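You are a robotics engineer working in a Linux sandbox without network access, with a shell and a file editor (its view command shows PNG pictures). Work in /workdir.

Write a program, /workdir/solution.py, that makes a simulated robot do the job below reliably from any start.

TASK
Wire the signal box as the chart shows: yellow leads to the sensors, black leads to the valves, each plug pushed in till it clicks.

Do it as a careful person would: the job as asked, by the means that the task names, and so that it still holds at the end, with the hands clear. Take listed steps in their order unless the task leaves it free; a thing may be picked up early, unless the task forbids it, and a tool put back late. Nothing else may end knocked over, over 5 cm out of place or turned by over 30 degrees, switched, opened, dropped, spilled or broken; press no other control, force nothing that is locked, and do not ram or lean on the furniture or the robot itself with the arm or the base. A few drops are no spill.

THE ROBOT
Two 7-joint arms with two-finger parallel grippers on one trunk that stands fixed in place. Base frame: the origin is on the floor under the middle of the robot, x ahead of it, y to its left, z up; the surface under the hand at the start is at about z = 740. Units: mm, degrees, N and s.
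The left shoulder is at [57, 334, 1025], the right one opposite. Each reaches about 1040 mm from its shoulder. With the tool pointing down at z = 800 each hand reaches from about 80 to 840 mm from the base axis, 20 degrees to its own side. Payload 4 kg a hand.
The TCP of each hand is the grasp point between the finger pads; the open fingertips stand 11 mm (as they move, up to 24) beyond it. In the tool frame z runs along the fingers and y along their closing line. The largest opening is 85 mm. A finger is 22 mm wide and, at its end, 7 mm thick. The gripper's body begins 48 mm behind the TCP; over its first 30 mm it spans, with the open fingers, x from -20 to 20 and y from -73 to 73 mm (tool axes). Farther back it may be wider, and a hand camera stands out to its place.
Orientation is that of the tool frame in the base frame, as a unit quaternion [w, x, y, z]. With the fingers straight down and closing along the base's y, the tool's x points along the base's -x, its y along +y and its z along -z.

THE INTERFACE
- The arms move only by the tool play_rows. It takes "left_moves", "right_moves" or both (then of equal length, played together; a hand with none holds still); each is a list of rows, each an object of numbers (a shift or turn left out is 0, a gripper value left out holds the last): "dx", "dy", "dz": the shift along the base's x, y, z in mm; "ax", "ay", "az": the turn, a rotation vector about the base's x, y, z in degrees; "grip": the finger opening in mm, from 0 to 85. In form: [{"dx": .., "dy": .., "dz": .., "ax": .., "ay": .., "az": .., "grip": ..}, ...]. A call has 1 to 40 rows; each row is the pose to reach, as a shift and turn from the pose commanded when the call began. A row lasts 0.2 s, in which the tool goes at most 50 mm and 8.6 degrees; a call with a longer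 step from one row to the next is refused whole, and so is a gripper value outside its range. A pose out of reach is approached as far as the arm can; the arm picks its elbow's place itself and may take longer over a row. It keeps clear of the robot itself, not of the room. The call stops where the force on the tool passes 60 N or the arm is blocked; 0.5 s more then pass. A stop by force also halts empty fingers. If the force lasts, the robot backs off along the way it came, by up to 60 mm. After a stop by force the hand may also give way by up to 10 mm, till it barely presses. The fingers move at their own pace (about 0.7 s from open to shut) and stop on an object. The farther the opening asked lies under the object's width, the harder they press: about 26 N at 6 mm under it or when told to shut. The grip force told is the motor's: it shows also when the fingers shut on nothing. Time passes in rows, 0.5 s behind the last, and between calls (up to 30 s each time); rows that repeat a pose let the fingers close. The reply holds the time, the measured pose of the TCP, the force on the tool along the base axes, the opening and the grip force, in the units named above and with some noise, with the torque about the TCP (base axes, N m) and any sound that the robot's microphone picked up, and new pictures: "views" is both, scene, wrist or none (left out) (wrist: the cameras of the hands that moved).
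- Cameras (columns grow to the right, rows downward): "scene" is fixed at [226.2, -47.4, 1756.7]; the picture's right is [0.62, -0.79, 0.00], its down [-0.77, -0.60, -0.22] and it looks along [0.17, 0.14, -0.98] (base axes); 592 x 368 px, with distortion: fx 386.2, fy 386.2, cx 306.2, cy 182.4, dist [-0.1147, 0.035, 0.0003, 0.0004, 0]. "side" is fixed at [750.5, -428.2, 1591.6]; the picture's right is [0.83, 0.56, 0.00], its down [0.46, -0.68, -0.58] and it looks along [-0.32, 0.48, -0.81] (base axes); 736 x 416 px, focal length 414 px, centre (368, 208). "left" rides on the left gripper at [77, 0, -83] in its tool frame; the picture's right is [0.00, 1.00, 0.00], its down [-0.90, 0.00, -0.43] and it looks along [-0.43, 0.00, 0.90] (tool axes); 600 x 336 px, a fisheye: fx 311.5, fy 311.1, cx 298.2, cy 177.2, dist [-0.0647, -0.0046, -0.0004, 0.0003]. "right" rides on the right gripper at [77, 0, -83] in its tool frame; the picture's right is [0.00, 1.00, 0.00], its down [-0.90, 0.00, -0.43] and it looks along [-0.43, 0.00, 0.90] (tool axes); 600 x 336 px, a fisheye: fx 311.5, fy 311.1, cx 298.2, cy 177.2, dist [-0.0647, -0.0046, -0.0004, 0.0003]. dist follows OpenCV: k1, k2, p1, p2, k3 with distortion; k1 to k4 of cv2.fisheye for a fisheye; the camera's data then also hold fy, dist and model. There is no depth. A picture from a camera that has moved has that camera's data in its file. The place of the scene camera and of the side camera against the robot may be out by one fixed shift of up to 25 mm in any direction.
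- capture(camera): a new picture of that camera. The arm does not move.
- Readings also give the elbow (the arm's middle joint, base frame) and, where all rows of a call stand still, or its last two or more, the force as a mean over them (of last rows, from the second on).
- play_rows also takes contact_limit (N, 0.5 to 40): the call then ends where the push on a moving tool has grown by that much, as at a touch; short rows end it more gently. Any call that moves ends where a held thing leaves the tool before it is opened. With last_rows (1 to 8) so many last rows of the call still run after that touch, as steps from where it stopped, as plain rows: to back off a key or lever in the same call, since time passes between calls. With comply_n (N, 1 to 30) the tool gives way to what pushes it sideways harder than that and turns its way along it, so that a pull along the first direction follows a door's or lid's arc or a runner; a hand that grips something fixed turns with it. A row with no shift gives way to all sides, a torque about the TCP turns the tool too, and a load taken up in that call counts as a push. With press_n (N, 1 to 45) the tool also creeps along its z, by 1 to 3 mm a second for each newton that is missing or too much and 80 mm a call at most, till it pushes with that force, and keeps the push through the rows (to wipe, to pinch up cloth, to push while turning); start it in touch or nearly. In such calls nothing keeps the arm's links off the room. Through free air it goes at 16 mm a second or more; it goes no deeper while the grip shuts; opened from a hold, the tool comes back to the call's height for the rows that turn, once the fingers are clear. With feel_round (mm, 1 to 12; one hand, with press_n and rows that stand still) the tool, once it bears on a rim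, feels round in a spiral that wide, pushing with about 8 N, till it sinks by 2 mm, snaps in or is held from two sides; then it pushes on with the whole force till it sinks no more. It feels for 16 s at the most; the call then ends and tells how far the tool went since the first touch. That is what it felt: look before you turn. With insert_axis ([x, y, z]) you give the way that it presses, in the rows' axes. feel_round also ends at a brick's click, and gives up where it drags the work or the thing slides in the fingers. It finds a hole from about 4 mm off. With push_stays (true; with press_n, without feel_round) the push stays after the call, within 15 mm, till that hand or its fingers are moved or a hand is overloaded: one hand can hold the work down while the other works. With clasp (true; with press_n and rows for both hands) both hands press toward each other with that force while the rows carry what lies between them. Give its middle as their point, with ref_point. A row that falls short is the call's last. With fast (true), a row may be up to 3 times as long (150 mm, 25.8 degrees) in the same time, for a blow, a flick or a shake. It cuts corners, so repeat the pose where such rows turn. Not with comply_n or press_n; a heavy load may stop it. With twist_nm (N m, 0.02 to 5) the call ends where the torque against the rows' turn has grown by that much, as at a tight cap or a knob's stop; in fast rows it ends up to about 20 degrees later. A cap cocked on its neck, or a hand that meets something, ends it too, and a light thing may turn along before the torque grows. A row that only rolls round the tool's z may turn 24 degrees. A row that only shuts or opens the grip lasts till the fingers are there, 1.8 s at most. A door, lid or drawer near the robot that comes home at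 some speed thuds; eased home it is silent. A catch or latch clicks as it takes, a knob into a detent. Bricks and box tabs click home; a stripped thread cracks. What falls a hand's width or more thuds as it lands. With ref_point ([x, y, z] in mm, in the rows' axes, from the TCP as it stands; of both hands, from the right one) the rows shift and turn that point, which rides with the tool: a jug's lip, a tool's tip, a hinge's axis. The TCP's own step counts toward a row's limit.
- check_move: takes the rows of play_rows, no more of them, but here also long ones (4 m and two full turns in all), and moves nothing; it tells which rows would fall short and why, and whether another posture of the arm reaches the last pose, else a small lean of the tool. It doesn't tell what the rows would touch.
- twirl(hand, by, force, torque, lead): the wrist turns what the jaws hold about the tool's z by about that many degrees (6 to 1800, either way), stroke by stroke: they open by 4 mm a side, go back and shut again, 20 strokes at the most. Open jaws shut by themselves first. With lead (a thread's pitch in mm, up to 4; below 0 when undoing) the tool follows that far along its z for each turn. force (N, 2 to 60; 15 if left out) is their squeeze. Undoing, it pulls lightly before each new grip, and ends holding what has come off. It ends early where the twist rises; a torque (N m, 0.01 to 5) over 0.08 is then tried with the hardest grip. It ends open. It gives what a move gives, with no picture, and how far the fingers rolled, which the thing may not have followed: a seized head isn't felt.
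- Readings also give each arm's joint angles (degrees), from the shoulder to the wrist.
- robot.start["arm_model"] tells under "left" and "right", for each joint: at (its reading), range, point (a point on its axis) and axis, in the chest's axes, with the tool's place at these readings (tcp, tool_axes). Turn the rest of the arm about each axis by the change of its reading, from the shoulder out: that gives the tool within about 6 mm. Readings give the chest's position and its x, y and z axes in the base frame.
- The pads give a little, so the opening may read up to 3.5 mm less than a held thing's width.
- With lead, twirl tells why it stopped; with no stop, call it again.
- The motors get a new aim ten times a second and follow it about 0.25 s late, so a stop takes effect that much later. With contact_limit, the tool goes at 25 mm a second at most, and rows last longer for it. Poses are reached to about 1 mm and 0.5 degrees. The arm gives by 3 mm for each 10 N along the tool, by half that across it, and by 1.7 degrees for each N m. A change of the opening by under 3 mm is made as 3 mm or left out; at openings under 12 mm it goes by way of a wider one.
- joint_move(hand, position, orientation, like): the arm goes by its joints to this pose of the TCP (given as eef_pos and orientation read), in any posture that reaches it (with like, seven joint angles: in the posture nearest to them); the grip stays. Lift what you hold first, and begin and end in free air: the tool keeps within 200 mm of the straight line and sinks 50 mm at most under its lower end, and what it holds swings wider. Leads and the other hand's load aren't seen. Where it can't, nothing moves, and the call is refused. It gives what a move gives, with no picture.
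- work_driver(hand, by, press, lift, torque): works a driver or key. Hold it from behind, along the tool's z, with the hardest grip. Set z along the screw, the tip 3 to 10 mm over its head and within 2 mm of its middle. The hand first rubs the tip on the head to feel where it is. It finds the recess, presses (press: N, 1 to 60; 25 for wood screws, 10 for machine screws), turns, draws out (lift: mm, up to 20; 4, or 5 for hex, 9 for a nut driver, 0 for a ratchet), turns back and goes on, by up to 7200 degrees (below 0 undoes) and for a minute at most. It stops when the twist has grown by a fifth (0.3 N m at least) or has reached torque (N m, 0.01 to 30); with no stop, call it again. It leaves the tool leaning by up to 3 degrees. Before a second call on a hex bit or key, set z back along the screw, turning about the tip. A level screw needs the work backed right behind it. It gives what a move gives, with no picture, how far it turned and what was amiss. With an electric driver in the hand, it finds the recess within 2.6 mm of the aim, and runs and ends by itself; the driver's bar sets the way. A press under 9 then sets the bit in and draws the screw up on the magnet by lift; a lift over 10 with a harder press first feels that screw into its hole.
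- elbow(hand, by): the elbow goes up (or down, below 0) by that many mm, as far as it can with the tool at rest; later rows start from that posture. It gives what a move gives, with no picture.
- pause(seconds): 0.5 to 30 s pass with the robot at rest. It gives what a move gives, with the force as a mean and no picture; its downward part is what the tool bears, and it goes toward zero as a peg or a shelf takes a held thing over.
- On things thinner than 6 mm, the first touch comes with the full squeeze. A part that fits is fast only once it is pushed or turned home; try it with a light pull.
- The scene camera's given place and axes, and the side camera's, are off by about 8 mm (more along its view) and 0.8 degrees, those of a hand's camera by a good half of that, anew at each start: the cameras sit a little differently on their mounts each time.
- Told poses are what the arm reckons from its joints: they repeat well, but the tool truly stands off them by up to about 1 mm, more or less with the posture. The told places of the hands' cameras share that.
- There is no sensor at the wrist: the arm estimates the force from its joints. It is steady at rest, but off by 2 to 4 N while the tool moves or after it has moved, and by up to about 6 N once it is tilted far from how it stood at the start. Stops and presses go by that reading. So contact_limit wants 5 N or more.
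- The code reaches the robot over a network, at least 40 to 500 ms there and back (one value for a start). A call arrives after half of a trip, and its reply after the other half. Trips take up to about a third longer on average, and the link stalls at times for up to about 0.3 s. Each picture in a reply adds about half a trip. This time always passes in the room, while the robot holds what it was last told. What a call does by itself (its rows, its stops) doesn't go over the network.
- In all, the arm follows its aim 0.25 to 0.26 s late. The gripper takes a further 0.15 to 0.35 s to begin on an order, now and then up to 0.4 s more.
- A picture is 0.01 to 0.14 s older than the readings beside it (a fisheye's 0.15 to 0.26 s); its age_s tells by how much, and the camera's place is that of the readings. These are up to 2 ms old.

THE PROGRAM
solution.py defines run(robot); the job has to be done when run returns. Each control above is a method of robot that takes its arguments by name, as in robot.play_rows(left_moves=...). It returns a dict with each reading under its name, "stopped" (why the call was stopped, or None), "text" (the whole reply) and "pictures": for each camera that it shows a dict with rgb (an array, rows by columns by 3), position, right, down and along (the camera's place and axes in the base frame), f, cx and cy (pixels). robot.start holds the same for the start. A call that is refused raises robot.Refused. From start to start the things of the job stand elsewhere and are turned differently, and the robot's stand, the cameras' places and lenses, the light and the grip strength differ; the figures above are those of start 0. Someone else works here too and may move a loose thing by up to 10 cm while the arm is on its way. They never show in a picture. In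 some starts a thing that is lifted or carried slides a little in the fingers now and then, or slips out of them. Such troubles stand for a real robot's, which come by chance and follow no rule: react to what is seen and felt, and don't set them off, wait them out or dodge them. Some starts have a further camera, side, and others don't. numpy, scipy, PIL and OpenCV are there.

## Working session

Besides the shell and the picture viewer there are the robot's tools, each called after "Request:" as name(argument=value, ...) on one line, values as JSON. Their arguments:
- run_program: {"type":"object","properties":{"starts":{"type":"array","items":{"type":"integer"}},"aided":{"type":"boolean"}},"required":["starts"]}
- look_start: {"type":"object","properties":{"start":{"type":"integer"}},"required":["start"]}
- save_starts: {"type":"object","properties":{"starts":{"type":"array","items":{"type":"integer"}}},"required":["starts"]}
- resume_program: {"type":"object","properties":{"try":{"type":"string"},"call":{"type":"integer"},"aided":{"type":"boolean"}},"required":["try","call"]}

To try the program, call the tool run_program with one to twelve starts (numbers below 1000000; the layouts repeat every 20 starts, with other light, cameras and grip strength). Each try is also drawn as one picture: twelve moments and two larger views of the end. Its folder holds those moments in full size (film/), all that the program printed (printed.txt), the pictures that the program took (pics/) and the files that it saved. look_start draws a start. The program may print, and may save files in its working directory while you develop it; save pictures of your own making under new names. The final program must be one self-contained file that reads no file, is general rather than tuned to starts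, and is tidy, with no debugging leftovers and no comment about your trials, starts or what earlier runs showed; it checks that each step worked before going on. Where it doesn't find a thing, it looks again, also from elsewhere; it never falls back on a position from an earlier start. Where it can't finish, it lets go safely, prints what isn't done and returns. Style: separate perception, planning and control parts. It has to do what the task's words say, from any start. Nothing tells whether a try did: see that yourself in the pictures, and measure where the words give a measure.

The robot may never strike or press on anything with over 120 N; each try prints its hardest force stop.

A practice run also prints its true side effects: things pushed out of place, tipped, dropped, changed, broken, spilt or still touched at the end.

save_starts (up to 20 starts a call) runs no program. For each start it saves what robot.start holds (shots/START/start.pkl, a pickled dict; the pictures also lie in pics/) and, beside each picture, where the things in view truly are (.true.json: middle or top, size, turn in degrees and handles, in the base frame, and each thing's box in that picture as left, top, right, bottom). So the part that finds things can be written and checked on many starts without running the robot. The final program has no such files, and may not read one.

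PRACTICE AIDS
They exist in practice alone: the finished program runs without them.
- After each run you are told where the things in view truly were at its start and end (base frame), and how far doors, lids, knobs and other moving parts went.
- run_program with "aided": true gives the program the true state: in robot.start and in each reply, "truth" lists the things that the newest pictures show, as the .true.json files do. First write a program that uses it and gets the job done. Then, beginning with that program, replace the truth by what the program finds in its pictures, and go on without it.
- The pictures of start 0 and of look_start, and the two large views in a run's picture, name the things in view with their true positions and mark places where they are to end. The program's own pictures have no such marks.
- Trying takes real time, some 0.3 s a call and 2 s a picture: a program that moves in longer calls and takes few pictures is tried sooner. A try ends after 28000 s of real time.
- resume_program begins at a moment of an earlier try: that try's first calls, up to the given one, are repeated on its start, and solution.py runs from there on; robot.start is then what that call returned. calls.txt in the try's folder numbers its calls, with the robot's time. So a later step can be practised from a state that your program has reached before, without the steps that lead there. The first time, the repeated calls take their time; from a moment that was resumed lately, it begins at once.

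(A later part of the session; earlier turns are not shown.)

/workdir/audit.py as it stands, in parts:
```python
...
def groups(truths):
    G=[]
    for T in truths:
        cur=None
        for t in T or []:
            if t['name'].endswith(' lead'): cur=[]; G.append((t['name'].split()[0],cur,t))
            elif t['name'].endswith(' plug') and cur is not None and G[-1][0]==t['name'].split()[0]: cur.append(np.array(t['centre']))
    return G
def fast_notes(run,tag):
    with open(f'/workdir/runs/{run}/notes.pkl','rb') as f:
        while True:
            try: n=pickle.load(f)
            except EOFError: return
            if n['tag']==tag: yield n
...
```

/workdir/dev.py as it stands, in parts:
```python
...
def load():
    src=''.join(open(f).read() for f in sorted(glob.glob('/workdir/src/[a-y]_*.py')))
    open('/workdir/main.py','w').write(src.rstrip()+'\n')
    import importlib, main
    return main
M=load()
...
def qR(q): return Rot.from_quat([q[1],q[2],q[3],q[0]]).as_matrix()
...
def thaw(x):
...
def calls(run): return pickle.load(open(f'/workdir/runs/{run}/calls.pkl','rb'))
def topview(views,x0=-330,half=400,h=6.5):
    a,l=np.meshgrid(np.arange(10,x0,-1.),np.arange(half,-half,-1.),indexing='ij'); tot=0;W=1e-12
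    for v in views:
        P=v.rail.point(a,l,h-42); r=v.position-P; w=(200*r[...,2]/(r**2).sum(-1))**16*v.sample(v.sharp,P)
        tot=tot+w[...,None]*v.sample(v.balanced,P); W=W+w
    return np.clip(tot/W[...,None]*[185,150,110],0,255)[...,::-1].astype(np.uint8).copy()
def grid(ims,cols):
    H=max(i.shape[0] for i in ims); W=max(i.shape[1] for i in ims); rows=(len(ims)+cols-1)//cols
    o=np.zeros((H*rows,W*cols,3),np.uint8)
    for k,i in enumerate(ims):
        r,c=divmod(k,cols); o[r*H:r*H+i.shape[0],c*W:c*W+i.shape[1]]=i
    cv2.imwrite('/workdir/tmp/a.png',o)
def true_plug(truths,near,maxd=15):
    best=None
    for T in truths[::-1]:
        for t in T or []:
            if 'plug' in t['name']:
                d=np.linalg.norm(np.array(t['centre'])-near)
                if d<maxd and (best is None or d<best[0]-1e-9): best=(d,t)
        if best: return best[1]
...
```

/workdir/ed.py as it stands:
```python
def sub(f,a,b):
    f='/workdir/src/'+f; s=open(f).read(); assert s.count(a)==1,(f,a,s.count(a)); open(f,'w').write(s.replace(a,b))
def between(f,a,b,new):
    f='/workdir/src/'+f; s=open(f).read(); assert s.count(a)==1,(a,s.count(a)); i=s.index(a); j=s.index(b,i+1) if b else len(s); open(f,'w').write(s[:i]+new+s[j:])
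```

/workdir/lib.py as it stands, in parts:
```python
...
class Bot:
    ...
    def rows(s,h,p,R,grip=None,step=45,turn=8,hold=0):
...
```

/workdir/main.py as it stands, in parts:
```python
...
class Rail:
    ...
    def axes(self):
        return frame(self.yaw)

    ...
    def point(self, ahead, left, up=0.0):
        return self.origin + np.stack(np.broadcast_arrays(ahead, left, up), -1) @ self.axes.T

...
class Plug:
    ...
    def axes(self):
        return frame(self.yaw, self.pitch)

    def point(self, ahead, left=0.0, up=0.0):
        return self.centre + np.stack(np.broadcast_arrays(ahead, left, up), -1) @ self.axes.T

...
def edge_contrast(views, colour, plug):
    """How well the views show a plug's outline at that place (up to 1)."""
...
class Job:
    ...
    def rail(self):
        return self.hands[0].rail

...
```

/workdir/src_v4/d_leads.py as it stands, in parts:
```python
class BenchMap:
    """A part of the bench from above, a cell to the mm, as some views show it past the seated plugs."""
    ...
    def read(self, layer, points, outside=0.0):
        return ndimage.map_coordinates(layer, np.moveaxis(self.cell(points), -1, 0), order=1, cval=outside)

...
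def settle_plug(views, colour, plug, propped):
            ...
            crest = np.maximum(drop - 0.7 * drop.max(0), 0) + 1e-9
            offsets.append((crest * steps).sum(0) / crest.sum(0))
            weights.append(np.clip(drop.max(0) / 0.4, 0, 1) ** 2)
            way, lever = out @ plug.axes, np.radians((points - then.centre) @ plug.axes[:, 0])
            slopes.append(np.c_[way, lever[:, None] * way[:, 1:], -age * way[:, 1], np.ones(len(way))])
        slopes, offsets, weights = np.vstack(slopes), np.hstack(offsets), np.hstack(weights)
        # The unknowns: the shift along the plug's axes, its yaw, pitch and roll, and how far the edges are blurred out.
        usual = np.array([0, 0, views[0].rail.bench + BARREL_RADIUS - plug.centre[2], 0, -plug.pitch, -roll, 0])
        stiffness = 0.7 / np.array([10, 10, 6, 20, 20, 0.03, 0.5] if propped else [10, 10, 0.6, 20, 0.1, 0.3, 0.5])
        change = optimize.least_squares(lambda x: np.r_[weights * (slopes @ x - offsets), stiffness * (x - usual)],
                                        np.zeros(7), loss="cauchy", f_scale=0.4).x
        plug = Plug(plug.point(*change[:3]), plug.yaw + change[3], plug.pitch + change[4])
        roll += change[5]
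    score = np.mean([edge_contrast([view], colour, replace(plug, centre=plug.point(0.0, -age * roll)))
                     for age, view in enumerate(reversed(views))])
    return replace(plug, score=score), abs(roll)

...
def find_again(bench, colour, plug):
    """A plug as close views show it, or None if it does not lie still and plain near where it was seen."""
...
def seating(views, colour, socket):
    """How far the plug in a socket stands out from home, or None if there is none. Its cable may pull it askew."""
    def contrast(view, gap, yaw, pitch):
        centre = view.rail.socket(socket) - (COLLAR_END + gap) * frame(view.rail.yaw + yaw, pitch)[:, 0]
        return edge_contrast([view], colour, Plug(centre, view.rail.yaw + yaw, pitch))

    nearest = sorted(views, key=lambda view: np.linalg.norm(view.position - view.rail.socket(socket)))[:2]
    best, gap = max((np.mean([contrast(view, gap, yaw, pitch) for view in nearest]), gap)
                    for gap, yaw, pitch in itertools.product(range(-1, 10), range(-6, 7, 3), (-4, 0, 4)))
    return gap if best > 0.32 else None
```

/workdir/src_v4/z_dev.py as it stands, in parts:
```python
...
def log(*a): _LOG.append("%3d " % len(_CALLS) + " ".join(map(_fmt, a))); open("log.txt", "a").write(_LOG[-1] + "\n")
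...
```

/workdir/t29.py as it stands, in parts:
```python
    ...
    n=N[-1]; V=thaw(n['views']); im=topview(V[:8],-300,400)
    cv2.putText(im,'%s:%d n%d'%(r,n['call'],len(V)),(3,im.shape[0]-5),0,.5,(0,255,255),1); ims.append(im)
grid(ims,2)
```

View /workdir/tmp/a.png

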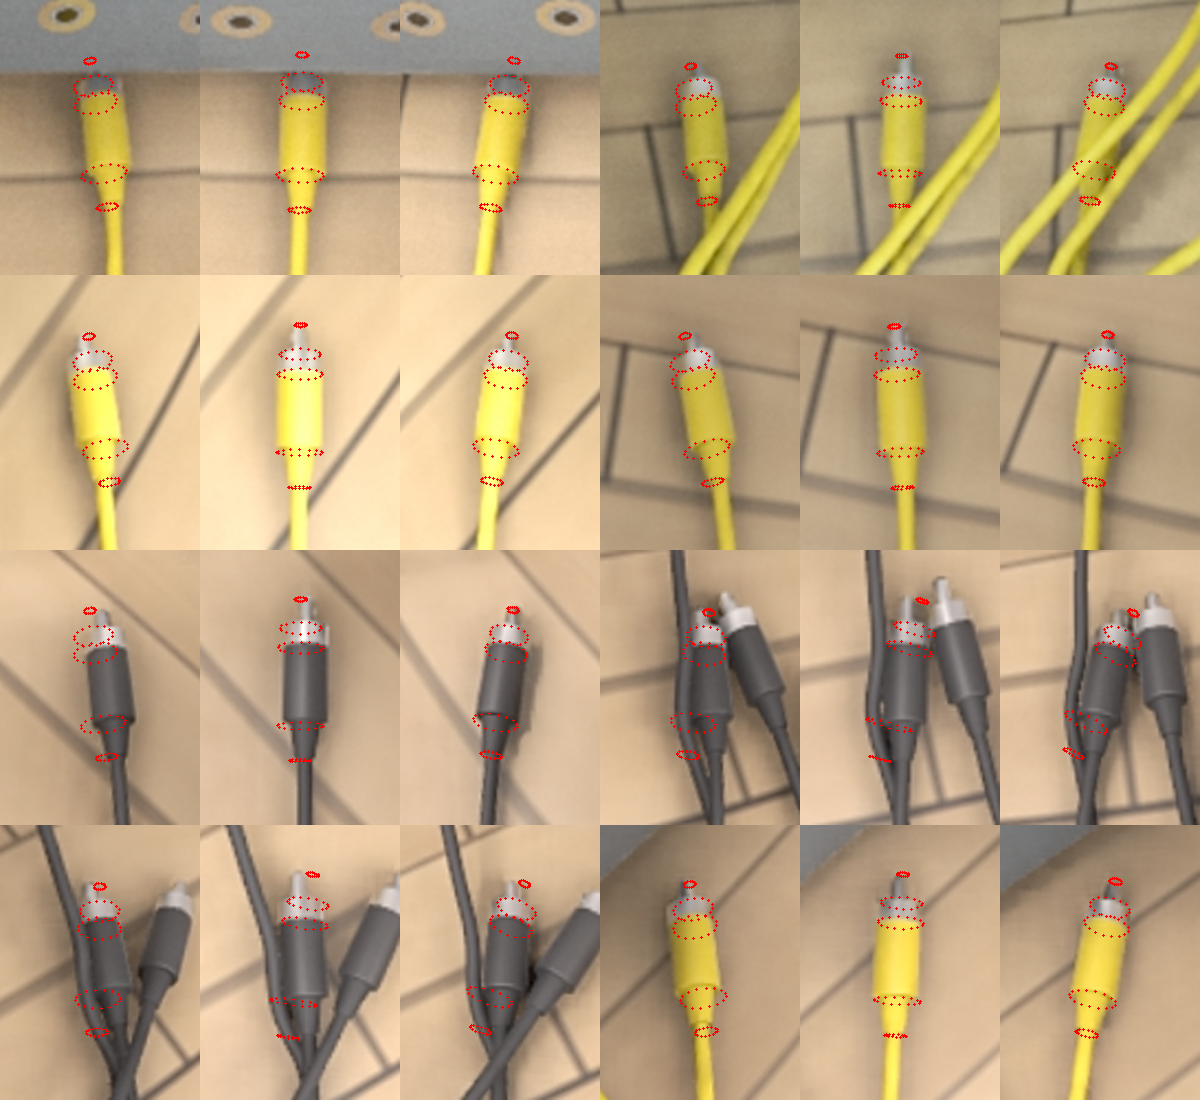

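```bash
cd /workdir && cat > t33.py <<'EOF'
from dev import *
for a in sys.argv[1:]:
    r,c=a.split(':'); C=calls(r); c=int(c); print(a)
    for k in range(c-3,c):
        x=C[k]; h='left' if 'left_moves' in x['args'] else 'right'; rows=x['args'][h+'_moves']
        pv=next(C[j] for j in range(k-1,-1,-1) if h+'_moves' in C[j]['args'])
        goal=np.array(pv[h+'_eef_pos'])+[rows[-1][q] for q in('dx','dy','dz')]
        Rg=Rot.from_rotvec([rows[-1][q] for q in('ax','ay','az')],degrees=True).as_matrix()@qR(pv[h+'_orientation'])
        print('  ',h[0],len(rows),'dt %.1f'%(x['time']-C[k-1]['time']-.2*len(rows)),(np.array(x[h+'_eef_pos'])-goal).round(1),Rot.from_matrix(qR(x[h+'_orientation'])@Rg.T).as_rotvec(degrees=True).round(1),np.round(x[h+'_joint angles']).astype(int))
EOF
python t33.py 015_start26:95 016_start37:524 016_start39:232 016_start43:73 016_start44:271 016_start44:95 016_start44:73 016_start44:29; python - <<'EOF'
import pickle
C=pickle.load(open('/workdir/runs/016_start44/calls.pkl','rb')); print(C[268]['text'][:1500])
EOF
```

```text
015_start26:95
   l 9 dt 0.9 [ 0.1 -0.4 -0.6] [0.  0.1 0. ] [ 36  63  62  61 125 -74  16]
   l 4 dt 1.2 [ 0.1  0.4 -0.2] [ 0.1 -0.3  0. ] [ 31  67  59  44 125 -85   6]
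   l 4 dt 1.2 [-0.2  0.2  1.1] [ 0.1  0.2 -0.2] [ 41  67  62  50 126 -78   2]
016_start37:524
   l 6 dt 0.6 [ 0.2 -0.  -0. ] [-0.   0.1  0.2] [ 46  50  53  87 134 -57  23]
   l 5 dt 0.6 [0.7 0.2 0.7] [0.3 0.  0. ] [ 38  62  50  54 138 -87   7]
   l 5 dt 0.6 [-0.5 -0.6 -0.7] [ 0.1  0.1 -0.2] [ 56  53  53  80 135 -61   9]
016_start39:232
   r 11 dt 0.7 [-0.1  0.4 -0.1] [-0.1 -0.1  0. ] [ 29  67 -42  39  47  82  70]
   r 5 dt 0.8 [ 0.3 -0.3  0. ] [0.1 0.2 0.2] [ 14  66 -50  49  37  79  77]
   r 5 dt 0.8 [0.1 0.4 0.4] [ 0.2 -0.1 -0.2] [ 21  57 -44  67  46  74  60]
016_start43:73
   l 6 dt 0.5 [0.1 0.3 0.1] [-0.1  0.   0.1] [ -2  59 -57  74  57  70 110]
   l 4 dt 0.8 [ 0.  -0.3 -0.1] [-0.1  0.  -0.1] [  7  70 -59  42  48  88 127]
   l 4 dt 0.7 [-0.1  0.2 -0.1] [-0.1 -0.1 -0.1] [ 13  66 -56  53  57  77 111]
016_start44:271
   r 10 dt 0.5 [-0.1 -0.3  0.6] [-0.2 -0.2  0.2] [ -8  70 -81  79  72  78 159]
   r 5 dt 0.6 [-6.6  3.1  0.1] [ 1.6 -1.1  0.1] [  5  81 -95  47  86 106 175]
   r 5 dt 0.6 [ 0.6 -1.6 -0.5] [-0.3  0.1 -0.2] [ -11   82 -100   65   88   94  173]
016_start44:95
   r 13 dt 0.5 [ 0.2  0.  -0.1] [-0.1 -0.3 -0.2] [ 18  66 -44  41  51  74  90]
   r 5 dt 0.7 [-0.3  0.3  0.7] [ 0.1 -0.  -0.1] [  6  69 -54  40  43  80 102]
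   r 5 dt 0.6 [ 0.4 -0.1 -0.1] [-0.3  0.3  0.2] [ 10  62 -47  55  50  77  89]
016_start44:73
   l 7 dt 0.6 [-0.2  0.3 -0.1] [-0.2  0.3 -0.1] [ 12  60 -45  60  47  71 108]
   l 4 dt 0.6 [0.3 0.5 0.2] [-0.1 -0.3  0.3] [ 12  67 -50  42  41  78 120]
   l 4 dt 0.7 [-0.6 -0.7  0.1] [ 0.2 -0.  -0.3] [ 24  67 -44  40  49  76 110]
016_start44:29
   l 8 dt 0.6 [-0.4  0.4  0.8] [-0.1  0.  -0.2] [ -8  52 -50  83  50  63  98]
   l 5 dt 0.6 [ 0.3 -0.  -0.7] [ 0.1 -0.1 -0.2] [ -3  66 -53  50  40  84 116]
   l 5 dt 0.6 [ 0.3 -0.4  0.4] [-0.3  0.1  0.3] [  6  61 -48  60  50  73 100]
time: 814.2
left_eef_pos: [419.1, 479.5, 1079.8]
left_orientation: [0.001, 0.003, 1.0, -0.002]
left_wrist_force: [2.2, -1.7, 0.9]
left_mean force: [1.84, -1.58, 0.86]
left_torque: [0.3, 0.2, -0.04]
left_width: 85.1
left_grip_force: 0.1
left_joint angles: [-69.6, 49.9, -107.6, 86.8, 49.1, 105.2, 150.8]
left_elbow: [158.0, 633.0, 1301.2]
right_eef_pos: [587.0, -68.8, 851.7]
right_orientation: [0.064, -0.408, 0.91, 0.026]
right_wrist_force: [-1.3, 1.8, -0.2]
right_mean force: [-1.17, 1.75, -0.28]
right_torque: [-0.24, -0.18, -0.04]
right_width: 84.8
right_grip_force: 0.1
right_joint angles: [-7.8, 69.7, -81.1, 79.2, 71.5, 78.2, 158.9]
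right_elbow: [447.0, -394.1, 1176.9]
right joints allow a turn about the tool's z of: [360.0, -20.0]
chest position: [0.1, 0.0, 1024.9]
chest axes: [[1.0, 0.0, 0.0], [0.0, 1.0, 0.0], [0.0, 0.0, 1.0]]
```

```bash
cd /workdir && cat > t34.py <<'EOF'
from dev import *
from audit import fast_notes
import os
from dataclasses import replace
out=[]
for r in sorted(os.listdir('runs')):
    if r[:3] not in sys.argv[1:]: continue
    C=calls(r)
    for n in fast_notes(r,'close'):
        p=thaw(n['seen']) or thaw(n['guess']); V=thaw(n['views']); rail=V[0].rail
        if abs(p.pitch)>1 or p.score<.7: continue
        p=M.Plug(np.r_[p.centre[:2],rail.bench+6.5],p.yaw); e=[]
        for v in V:
            S=np.arange(-5,5.01,.1); sc=[M.edge_contrast([v],n['colour'],M.Plug(p.point(0,s),p.yaw)) for s in S]; sc=np.array(sc); w=np.maximum(sc-.8*sc.max(),0); e.append((w*S).sum()/w.sum())
        h=n['hand']; c=n['call']; J=np.array([C[k][h+'_joint angles'] for k in range(c-3,c)])
        mv=[np.array([C[k]['args'][h+'_moves'][-1][q] for q in('dx','dy','dz')])@p.axes for k in range(c-3,c)]
        T=[true_plug([t],p.centre,15) for t in n['truths'][-3:]]; T=[(np.array(t['centre'])-p.centre)@p.axes[:,1] if t else np.nan for t in T]
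        out.append((r[-2:],c,h[0],np.array(e),mv[0],np.array(T),J))
pickle.dump(out,open('tmp/e34.pkl','wb'))
E=np.array([o[3] for o in out]); print(len(E)); 
for a,b in((0,1),(2,1),(0,2)): print(a,b,np.percentile(E[:,a]-E[:,b],[0,2,10,50,90,98,100]).round(1))
for o in out:
    if np.ptp(o[3])>1.5: print(*o[:3],o[3].round(1),'move',o[4].round(),'true',o[5].round(1),o[6][0].round().astype(int))
EOF
python t34.py 016
```

```text
184
0 1 [-1.2 -0.9 -0.6 -0.2  0.4  0.8  1.2]
2 1 [-1.1 -0.9 -0.5  0.   0.5  1.   1.6]
0 2 [-2.7 -1.  -0.7 -0.2  0.3  1.   1.3]
43 219 l [-0.9 -1.4  0.2] move [119. 161. -90.] true [-1.9 -1.9 -1.9] [-13  59 -55  71  54  68 125]
44 385 r [-4.4 -3.3 -1.6] move [ 96. 123. -90.] true [nan nan nan] [-24  62 -72  86  67  72 113]
```

```bash
cd /workdir && python - <<'EOF'
from ed import *
sub('d_leads.py','[10, 10, 0.6, 20, 0.1, 0.3, 0.5]','[10, 10, 0.15, 20, 0.1, 0.3, 0.5]')
EOF
cat > t35.py <<'EOF'
from dev import *
from audit import fast_notes
import os
E=[];E0=[]
for r in sorted(os.listdir('runs')):
    if r[:3] not in sys.argv[1:]: continue
    for n in fast_notes(r,'close'):
        p0=thaw(n['seen']); V=thaw(n['views']); rail=V[0].rail; g=thaw(n['guess'])
        p=M.find_again(M.BenchMap(V,n['seated'],g.centre,50),n['colour'],g)
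        t=true_plug(n['truths'],(p or g).centre,15)
        f=lambda p:'none' if p is None else 'z %.1f pitch %.0f score %.2f'%(p.centre[2]-rail.bench,p.pitch,p.score)
        if p is None or p0 is None or abs(p.pitch)>1 or abs(p0.pitch)>1 or abs(p.centre[2]-rail.bench-6.5)>.7: print(r[4:],n['call'],n['colour'][0],f(p0),'->',f(p),t and (t['centre'][2],t.get('tilt')))
        if t and p and p0: E.append((np.array(t['centre'])-p.centre)@p.axes); E0.append((np.array(t['centre'])-p0.centre)@p0.axes)
for e in(E0,E): print(len(e),np.percentile(e,[0,1,10,50,90,99,100],axis=0).T.round(1))
EOF
timeout 560 python t35.py 016
```

```text
start37 478 y z 9.1 pitch -10 score 0.74 -> z 9.1 pitch -10 score 0.74 (749.0, 79)
start37 504 y z 10.3 pitch -14 score 0.82 -> z 10.3 pitch -14 score 0.82 (749.0, 78)
start37 524 y none -> z 6.5 pitch -0 score 0.73 (747.0, 90)
start38 162 b z 8.5 pitch -7 score 0.82 -> z 8.5 pitch -7 score 0.82 None
start39 232 y none -> z 6.5 pitch -0 score 0.78 (747.0, 90)
start39 356 b z 9.7 pitch 10 score 0.45 -> z 9.7 pitch 10 score 0.45 (746.0, 90)
start43 73 y none -> z 6.5 pitch -0 score 0.89 (746.0, 90)
start44 271 b none -> z 6.5 pitch -0 score 0.78 (747.0, 90)
start44 385 b none -> none None
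start44 533 b none -> none None
139 [[ 0.6  1.7  2.2  2.9  3.7  4.4  4.6]
 [-1.9 -1.7 -1.  -0.1  1.   1.8  1.9]
 [-4.8 -3.6 -1.   0.1  0.9  1.5  1.6]]
139 [[ 0.6  0.9  2.2  2.9  3.7  4.2  4.6]
 [-1.9 -1.7 -1.  -0.1  0.9  1.5  1.9]
 [-4.8 -1.5 -0.8  0.2  0.8  1.4  1.7]]
```

```bash
cd /workdir && ls runs/016_start44/film | head -20; python - <<'EOF'
from dev import *
from audit import fast_notes
ims=[]
for r in ('44','53','37','36'):
    N=[n for n in fast_notes('016_start'+r,'survey')]
    n=N[-1]; V=thaw(n['views']); im=topview(V[:8],-300,400)
    cv2.putText(im,'%s:%d n%d'%(r,n['call'],len(V)),(3,im.shape[0]-5),0,.5,(0,255,255),1); ims.append(im)
grid(ims,2)
EOF
```

```text
00_0s.png
01_49s.png
02_96s.png
03_173s.png
04_273s.png
05_394s.png
06_611s.png
07_800s.png
08_990s.png
09_1231s.png
10_1437s.png
11_1767s.png
```

View /workdir/tmp/a.png

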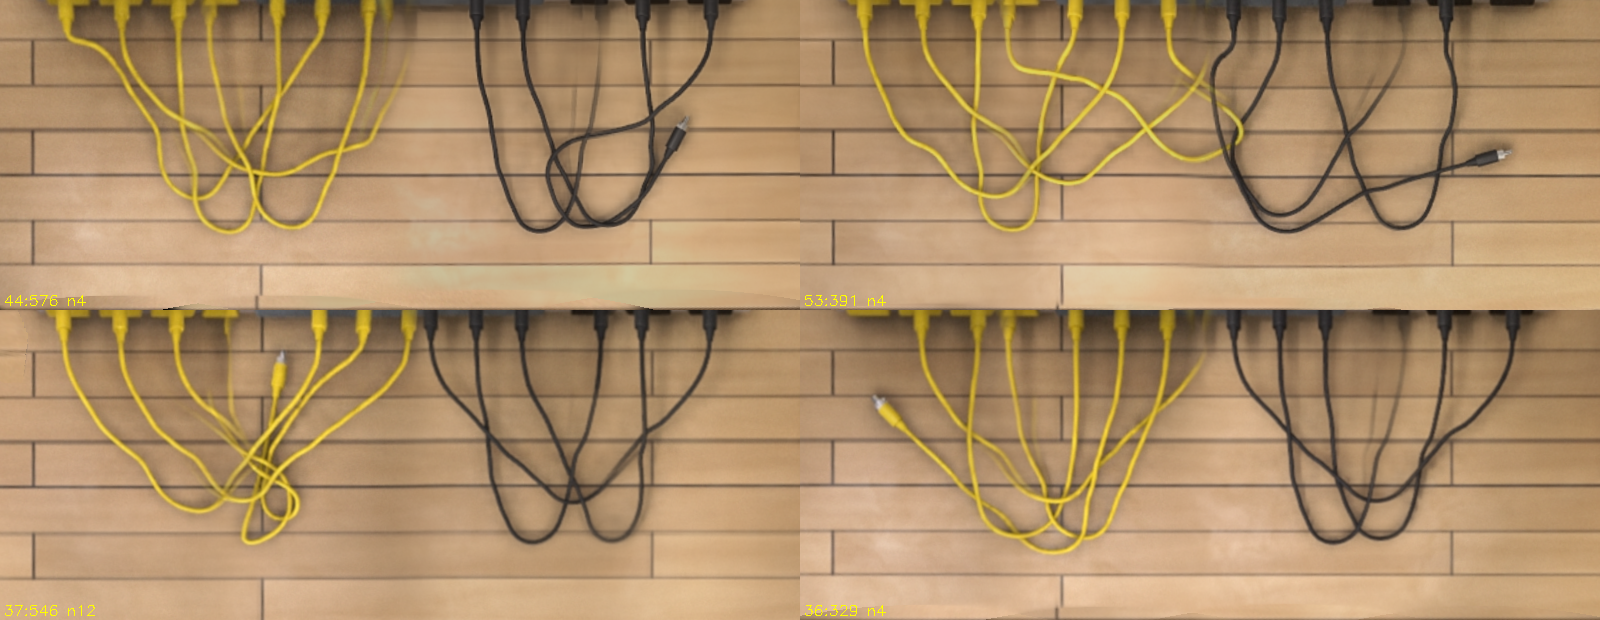

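```bash
cd /workdir && cat > t36.py <<'EOF'
from dev import *
from audit import fast_notes
import os,re,collections
tab=collections.Counter()
for r in sorted(os.listdir('runs')):
    if r[:3] not in sys.argv[1:]: continue
    C=calls(r); n=list(fast_notes(r,'inspect'))[-1]; rail=thaw(n['views'][0]['rail']); face=round((rail.origin[0]-2)/10)*10+2; y0=round(rail.origin[1]/10)*10
    gaps=eval([l for l in open(f'runs/{r}/log.txt') if ' gaps ' in l][-1].split('gaps')[1])
    H=collections.defaultdict(list)
    for k,x in enumerate(C):
        for t in x.get('truth') or []:
            if 'plug' in t['name'] and abs(t['centre'][2]-782)<2.5 and face-24<t['centre'][0]:
                s=np.argmin(abs(M.SOCKETS+y0-t['centre'][1])); d=face-15-t['centre'][0]
                if not H[s] or H[s][-1][1]!=d: H[s].append((k+1,int(d)))
    for s,h in H.items():
        tab[h[-1][1],gaps[s]]+=1
        if h[-1][1]>=2: print(r,s,h,[l.strip()[:70] for l in open(f'runs/{r}/log.txt') if 'SEATED %d\n'%s in l])
for k in sorted(tab): print('true,est',k,tab[k])
EOF
python t36.py 015 016
```

```text
015_start25 3 [(209, 8), (210, 5), (211, 0), (234, 1), (236, 2)] ['215 SEATED 3']
015_start27 3 [(196, 6), (197, 1), (576, 2)] ['201 SEATED 3']
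016_start37 6 [(37, 7), (38, 5), (39, 0), (104, 1), (395, 2)] ['43 SEATED 6']
016_start44 5 [(37, 7), (38, 5), (39, 0), (126, 1), (129, 2)] ['43 SEATED 5']
016_start44 0 [(59, 7), (60, 4), (61, 0), (371, 1), (373, 0), (377, 2)] ['65 SEATED 0']
016_start53 9 [(196, 7), (197, 5), (198, 0), (360, 2)] ['202 SEATED 9']
true,est (0, -1) 96
true,est (0, 0) 79
true,est (0, 1) 1
true,est (1, -1) 7
true,est (1, 0) 38
true,est (1, 1) 14
true,est (2, 0) 1
true,est (2, 1) 2
true,est (2, 2) 3
```

```bash
cd /workdir && python - <<'EOF'
from ed import *
sub('d_leads.py','itertools.product(range(-1, 10), range(-6, 7, 3), (-4, 0, 4)))','itertools.product(np.arange(-1.5, 10, 0.5), range(-6, 7, 3), (-4, 0, 4)))')
s=open('t36.py').read()
s=s.replace("""gaps=eval([l for l in open(f'runs/{r}/log.txt') if ' gaps ' in l][-1].split('gaps')[1])""","""V=thaw(n['views']); gaps={s:float(M.seating(V,'yellow' if s<8 else 'black',s)) for s in range(14)}; print(r[-2:],*['%4.1f'%g for g in gaps.values()])""").replace("if h[-1][1]>=2: print(r,s,h,","if 0: print(r,s,h,")
open('t37.py','w').write(s)
EOF
time python t37.py 015 016
```

```text
22 -1.0 -0.5 -1.0 -1.0 -0.5  0.0  0.0 -0.5 -1.0 -0.5  0.0 -0.5  0.5 -0.5
24 -1.0 -0.5 -0.5 -1.0  0.5 -1.0 -1.0 -1.5 -1.5 -1.5  1.0  0.0  1.0  1.0
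25 -1.0  0.0  0.0  2.0  0.0 -0.5 -1.0 -1.0 -1.0 -1.5 -0.5 -1.0  0.0 -1.0
26 -0.5 -0.5 -1.0 -1.0  0.0  0.0 -0.5 -0.5 -1.0 -1.0 -1.5 -1.0 -0.5 -0.5
27  0.0  0.0  0.0  1.5  0.5 -0.5  0.0 -0.5 -1.0 -1.5  0.0  0.5  0.5  0.0
28 -0.5  0.0  0.0 -0.5  0.0 -0.5 -1.0 -0.5 -1.0 -1.0 -0.5 -0.5  0.5 -1.0
30 -0.5 -0.5 -0.5 -0.5 -1.0 -0.5 -0.5 -0.5 -1.0 -1.0 -0.5 -0.5 -0.5 -1.0
31 -1.0 -0.5 -0.5 -1.0 -0.5  0.5  0.0 -0.5 -1.0 -0.5  0.0  0.0  0.0 -0.5
32 -1.5 -0.5 -1.0 -0.5 -1.0 -1.5 -1.5 -1.5 -1.5 -1.5 -1.0 -0.5 -0.5 -0.5
33  0.0  0.5 -0.5 -0.5  0.5 -0.5  0.0 -0.5  0.0 -0.5  1.0  0.0  0.0 -0.5
34 -1.5 -1.0 -1.0 -1.0 -1.0  0.5  0.0  0.5  0.0  0.0  0.0  0.0 -0.5 -1.0
35  1.0 -0.5  0.0 -0.5  0.5 -0.5 -0.5 -0.5 -1.0 -1.5 -0.5 -0.5 -1.0 -1.0
36 -0.5 -0.5  0.0  0.0  0.0 -0.5 -0.5  0.0 -1.0 -1.0 -0.5 -0.5  0.5 -1.0
37  0.5  0.5  0.0  1.0  0.5 -0.5  1.0 -0.5 -1.0 -1.0  1.0  0.0  0.5 -0.5
38 -0.5 -1.0 -0.5 -0.5  0.0 -0.5  0.0 -0.5 -0.5 -1.0 -0.5 -0.5  0.5 -0.5
39 -0.5 -0.5  0.0 -0.5  0.0  0.0  0.0  0.0 -0.5 -0.5 -0.5  0.0  0.0 -0.5
40  0.0 -1.0 -1.0 -1.5 -1.0 -1.0 -1.0 -1.0 -1.0 -1.0  0.0  0.5  0.0 -1.0
41  0.0  0.5  0.0  0.0  0.5 -0.5 -0.5 -1.0 -1.0 -1.0  1.0  1.5  1.0  0.5
43 -0.5  0.0  0.0 -0.5  0.0 -1.5 -1.5 -1.5 -1.5 -1.5 -1.0 -0.5 -0.5 -1.0
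44  1.0 -1.0  0.0  0.0  0.0  2.0 -0.5  0.0 -1.0 -1.0 -0.5 -1.0 -0.5 -1.5
46 -1.0 -0.5 -0.5  0.0 -0.5  0.5  0.0  0.0 -0.5 -0.5  0.0  0.0  0.0  0.0
47 -0.5 -0.5 -0.5 -0.5  0.5 -0.5 -0.5 -0.5 -1.0 -0.5  0.5  0.5  1.0  0.0
49 -1.0  0.0 -1.0  0.0  0.0 -1.0 -0.5 -0.5 -0.5 -1.5 -0.5  0.0  0.0  0.0
53 -0.5 -0.5 -0.5  0.0  0.5 -0.5  0.0  0.0 -1.0  0.5  0.5  0.5  0.0 -1.0
true,est (0, -1.5) 14
true,est (0, -1.0) 40
true,est (0, -0.5) 71
true,est (0, 0.0) 40
true,est (0, 0.5) 11
true,est (1, -1.5) 1
true,est (1, -1.0) 1
true,est (1, -0.5) 18
true,est (1, 0.0) 21
true,est (1, 0.5) 11
true,est (1, 1.0) 7
true,est (2, 0.5) 1
true,est (2, 1.0) 2
true,est (2, 1.5) 1
true,est (2, 2.0) 2
real	1m17.537s
user	1m17.040s
sys	0m0.540s
```

```bash
cd /workdir && ls runs/016_start44 && ls runs/016_start44/pics | wc -l && sed -n '100,110p;415,419p' runs/016_start44/calls.txt | cut -c1-220; du -sh runs; df -h /workdir | tail -1
```

```text
calls.pkl
calls.txt
film
film.png
log.txt
notes.pkl
pics
printed.txt
solution.py
770
100 307.5 s play_rows
101 310.7 s play_rows
102 312.5 s play_rows
103 314.5 s play_rows
104 316.1 s play_rows
105 318.9 s play_rows
106 320.4 s play_rows
107 322.2 s play_rows
108 324.3 s play_rows
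109 325.5 s play_rows
110 327.5 s play_rows
415 1283.8 s play_rows
416 1287.2 s play_rows
417 1288.6 s play_rows
418 1290.7 s play_rows
419 1292.7 s play_rows
4.6G	runs
/dev/vda        252G  6.6G   75G   9% /
```

```bash
cd /workdir && cat > pairs.py <<'EOF'
# socket pairs that the truth in the replies has shown, latest sighting of each socket
from dev import *
from audit import groups
import os
for r in sorted(os.listdir('runs')):
    if r[:3] not in sys.argv[1:]: continue
    C=calls(r); w=[l for l in open(f'runs/{r}/log.txt') if ' left ' in l][0].split('[')[1].split(']')[0].split(); x0,y0=float(w[0]),float(w[1]); P={}
    for x in C:
        for c,pl,t in groups([x.get('truth')]):
            if len(pl)==2 and all(abs(p[2]-782)<2.5 and abs(p[0]-x0+15)<5 for p in pl):
                s=tuple(sorted(int(np.argmin(abs(M.SOCKETS+y0-p[1]))) for p in pl)); P[s[0]]=P[s[1]]=s
    S=set(P.values()); good={(0,5),(1,7),(2,4),(3,6),(9,11),(10,12),(8,13)}
    print(r,'wrong',S-good,'unseen',good-S)
EOF
python pairs.py 015 016
```

```text
015_start22 wrong set() unseen {(8, 13), (9, 11)}
015_start24 wrong set() unseen {(8, 13), (9, 11)}
015_start25 wrong set() unseen {(8, 13), (10, 12)}
015_start26 wrong set() unseen {(8, 13), (9, 11)}
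015_start27 wrong set() unseen {(8, 13), (10, 12)}
015_start28 wrong set() unseen {(8, 13), (10, 12)}
015_start30 wrong set() unseen {(9, 11), (10, 12)}
015_start31 wrong set() unseen {(8, 13), (9, 11)}
015_start32 wrong set() unseen {(9, 11), (10, 12)}
015_start33 wrong set() unseen {(8, 13), (2, 4), (1, 7), (0, 5), (3, 6), (9, 11), (10, 12)}
015_start34 wrong set() unseen {(8, 13), (9, 11)}
015_start35 wrong set() unseen {(8, 13), (10, 12)}
016_start36 wrong set() unseen {(8, 13), (9, 11)}
016_start37 wrong set() unseen {(8, 13), (9, 11)}
016_start38 wrong set() unseen {(8, 13), (10, 12)}
016_start39 wrong set() unseen {(9, 11), (10, 12)}
016_start40 wrong set() unseen {(8, 13), (9, 11)}
016_start41 wrong set() unseen {(8, 13), (9, 11)}
016_start43 wrong set() unseen {(8, 13), (9, 11)}
016_start44 wrong set() unseen {(8, 13), (9, 11)}
016_start46 wrong set() unseen {(8, 13), (9, 11)}
016_start47 wrong set() unseen {(8, 13), (10, 12)}
016_start49 wrong set() unseen {(9, 11), (10, 12)}
016_start53 wrong set() unseen {(8, 13), (2, 4), (1, 7), (0, 5), (3, 6), (9, 11), (10, 12)}
```

View /workdir/runs/016_start44/film.png

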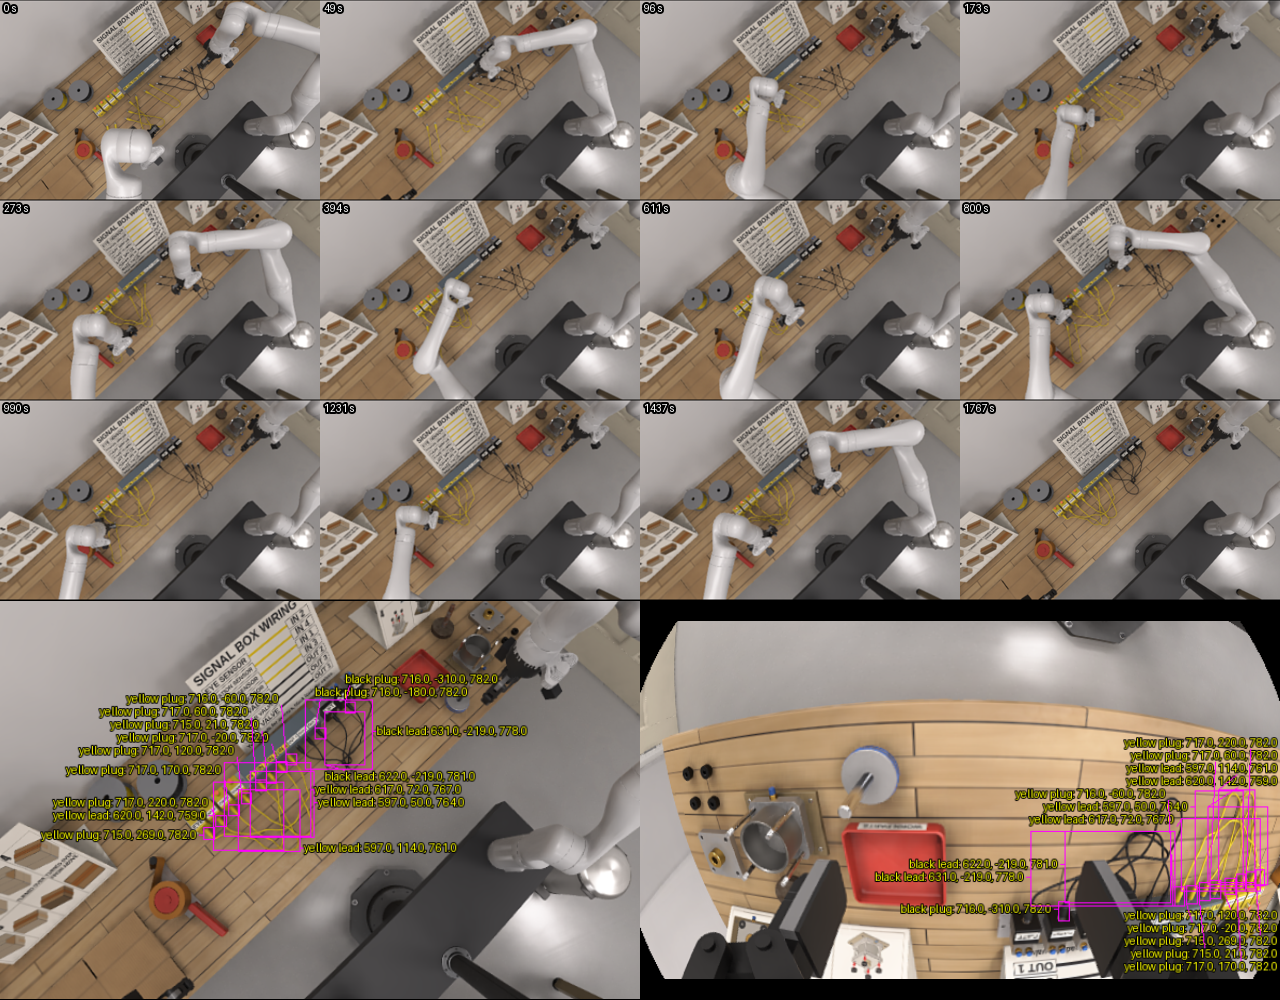

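```bash
cd /workdir && cat > t38.py <<'EOF'
from dev import *
import os
for r in sorted(os.listdir('runs')):
    if r[:3] not in sys.argv[1:]: continue
    C=calls(r); w=[l for l in open(f'runs/{r}/log.txt') if ' left ' in l][0].split('[')[1].split(']')[0].split(); y0=round(float(w[1]),-1)
    T=[x['truth'] for x in C if x.get('truth')][-1]
    print(r,[(t['name'][6:],t['centre'][1]-y0,t.get('size'),t.get('turn')) if 'lead' in t['name'] else t['centre'][1]-y0 for t in T if 'black' in t['name']])
print(T[-1])
EOF
python t38.py 015 016
```

```text
015_start22 [('lead', -184.0, None, None), -120.0, -250.0, ('lead', -138.0, None, None)]
015_start24 [('lead', -174.0, None, None), -120.0, -249.0, ('lead', -154.0, None, None)]
015_start25 [('lead', -81.0, None, None), -80.0, -190.0, ('lead', -185.0, None, None)]
015_start26 [('lead', -161.0, None, None), -120.0, -250.0, ('lead', -136.0, None, None)]
015_start27 [('lead', -136.0, None, None), -80.0, -190.0, ('lead', -182.0, None, None)]
015_start28 [('lead', -135.0, None, None), -80.0, -190.0, ('lead', -198.0, None, None)]
015_start30 [('lead', -176.0, None, None), -40.0, -310.0, ('lead', -131.0, None, None)]
015_start31 [('lead', -183.0, None, None), -120.0, -250.0, ('lead', -136.0, None, None)]
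015_start32 [('lead', -175.0, None, None), -40.0, -310.0, ('lead', -133.0, None, None)]
015_start33 [('lead', -59.0, None, None), -30.0, -140.0, ('lead', -93.0, None, None)]
015_start34 [('lead', -187.0, None, None), -120.0, -250.0, ('lead', -136.0, None, None)]
015_start35 [('lead', -135.0, None, None), -80.0, -190.0, ('lead', -180.0, None, None)]
016_start36 [('lead', -181.0, None, None), -120.0, -250.0, ('lead', -174.0, None, None)]
016_start37 [('lead', -199.0, None, None), -120.0, -250.0, ('lead', -133.0, None, None)]
016_start38 [('lead', -159.0, None, None), -80.0, -190.0, ('lead', -175.0, None, None)]
016_start39 [('lead', -174.0, None, None), -40.0, -310.0, ('lead', -136.0, None, None)]
016_start40 [('lead', -185.0, None, None), -120.0, -250.0, ('lead', -153.0, None, None)]
016_start41 [('lead', -202.0, None, None), -121.0, -251.0, ('lead', -149.0, None, None)]
016_start43 [('lead', -173.0, None, None), -120.0, -250.0, ('lead', -153.0, None, None)]
016_start44 [('lead', -159.0, None, None), -120.0, -250.0, ('lead', -159.0, None, None)]
016_start46 [('lead', -181.0, None, None), -120.0, -250.0, ('lead', -163.0, None, None)]
016_start47 [('lead', -136.0, None, None), -80.0, -190.0, ('lead', -183.0, None, None)]
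016_start49 [('lead', -175.0, None, None), -40.0, -310.0, ('lead', -140.0, None, None)]
016_start53 [('lead', 28.0, None, None), 50.0, -60.0, ('lead', -65.0, None, None)]
{'name': 'black lead', 'centre': [549.0, -105.0, 757.0], 'corners': [[644.0, -32.0, 780.0], [471.0, -90.0, 743.0], [472.0, -130.0, 742.0], [645.0, -160.0, 780.0]], 'top_z': 780.0}
```

```bash
cd /workdir && cat > t38.py <<'EOF'
from dev import *
import os
for r in sorted(os.listdir('runs')):
    if r[:3] not in sys.argv[1:]: continue
    C=calls(r); w=[l for l in open(f'runs/{r}/log.txt') if ' left ' in l][0].split('[')[1].split(']')[0].split(); y0=round(float(w[1]),-1)
    if abs(y0)<.1 or True: y0=[float(l.split('[')[1].split()[1]) for l in open(f'runs/{r}/log.txt') if ' right ' in l][0]
    T=[x['truth'] for x in C if x.get('truth')][-1]
    print(r,[[round(c[1]-y0) for c in sorted(t['corners'],key=lambda c:-c[0])[:2]] for t in T if t['name']=='black lead'])
EOF
python t38.py 015 016
```

```text
Traceback (most recent call last):
  File "/workdir/t38.py", line 6, in <module>
    if abs(y0)<.1 or True: y0=[float(l.split('[')[1].split()[1]) for l in open(f'runs/{r}/log.txt') if ' right ' in l][0]
                               ~~~~~^^^^^^^^^^^^^^^^^^^^^^^^^^^^
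ValueError: could not convert string to float: '89.0]'
```

```bash
cd /workdir && cat > t38.py <<'EOF'
from dev import *
import os,re
for r in sorted(os.listdir('runs')):
    if r[:3] not in sys.argv[1:]: continue
    C=calls(r); y0=float(re.search(r'right \d+ \[\S+ (\S+)',open(f'runs/{r}/log.txt').read())[1])
    T=[x['truth'] for x in C if x.get('truth')][-1]
    print(r,[[round(c[1]-y0) for c in sorted(t['corners'],key=lambda c:-c[0])[:2]] for t in T if t['name']=='black lead'])
EOF
python t38.py 015 016
```

```text
015_start22 [[-120, -250], [-80, -190]]
015_start24 [[-120, -248], [-81, -190]]
015_start25 [[-190, -189], [-120, -250]]
015_start26 [[-119, -248], [-79, -189]]
015_start27 [[-81, -191], [-121, -250]]
015_start28 [[-81, -191], [-121, -253]]
015_start30 [[-40, -310], [-80, -190]]
015_start31 [[-120, -250], [-80, -190]]
015_start32 [[-41, -311], [-81, -191]]
015_start33 [[-190, -81], [-249, -248]]
015_start34 [[-120, -250], [-80, -190]]
015_start35 [[-80, -190], [-120, -250]]
016_start36 [[-120, -250], [-40, -310]]
016_start37 [[-250, -120], [-80, -190]]
016_start38 [[-80, -190], [-42, -310]]
016_start39 [[-41, -311], [-81, -191]]
016_start40 [[-120, -250], [-40, -309]]
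016_start41 [[-122, -252], [-80, -188]]
016_start43 [[-120, -249], [-80, -233]]
016_start44 [[-118, -248], [-38, -306]]
016_start46 [[-120, -250], [-80, -190]]
016_start47 [[-81, -191], [-121, -251]]
016_start49 [[-309, -39], [-79, -189]]
016_start53 [[-191, -80], [-250, -122]]
```

```bash
cd /workdir && python - <<'EOF'
from dev import *
for r in ('016_start43','015_start33'):
    T=[x['truth'] for x in calls(r) if x.get('truth')][-1]; print([t for t in T if 'black' in t['name']][-1], open(f'runs/{r}/log.txt').readlines()[2])
from audit import fast_notes
ims=[]
for r in ('016_start43','015_start33'):
    N=[n for n in fast_notes(r,'survey')]
    for n in N[-3::2]:
        V=thaw(n['views']); im=topview(V[:8],-300,400)[:,330:].copy()
        cv2.putText(im,'%s:%d n%d'%(r,n['call'],len(V)),(3,im.shape[0]-5),0,.5,(0,255,255),1); ims.append(im)
grid(ims,2)
EOF
```

```text
{'name': 'black lead', 'centre': [623.0, -213.0, 765.0], 'corners': [[695.0, -140.0, 782.0], [581.0, -169.0, 745.0], [564.0, -233.0, 754.0], [660.0, -293.0, 773.0]], 'top_z': 782.0}  20 right 55 [730.2 -59.7 782.4] 0.07

{'name': 'black lead', 'centre': [591.0, -53.0, 782.0], 'corners': [[588.0, 5.0, 781.0], [536.0, -24.0, 766.0], [634.0, -157.0, 782.0], [645.0, -158.0, 782.0]], 'top_z': 817.0}   2 [-73.7 35.4 -90.0 86.9 35.8 92.4 165.3]
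```

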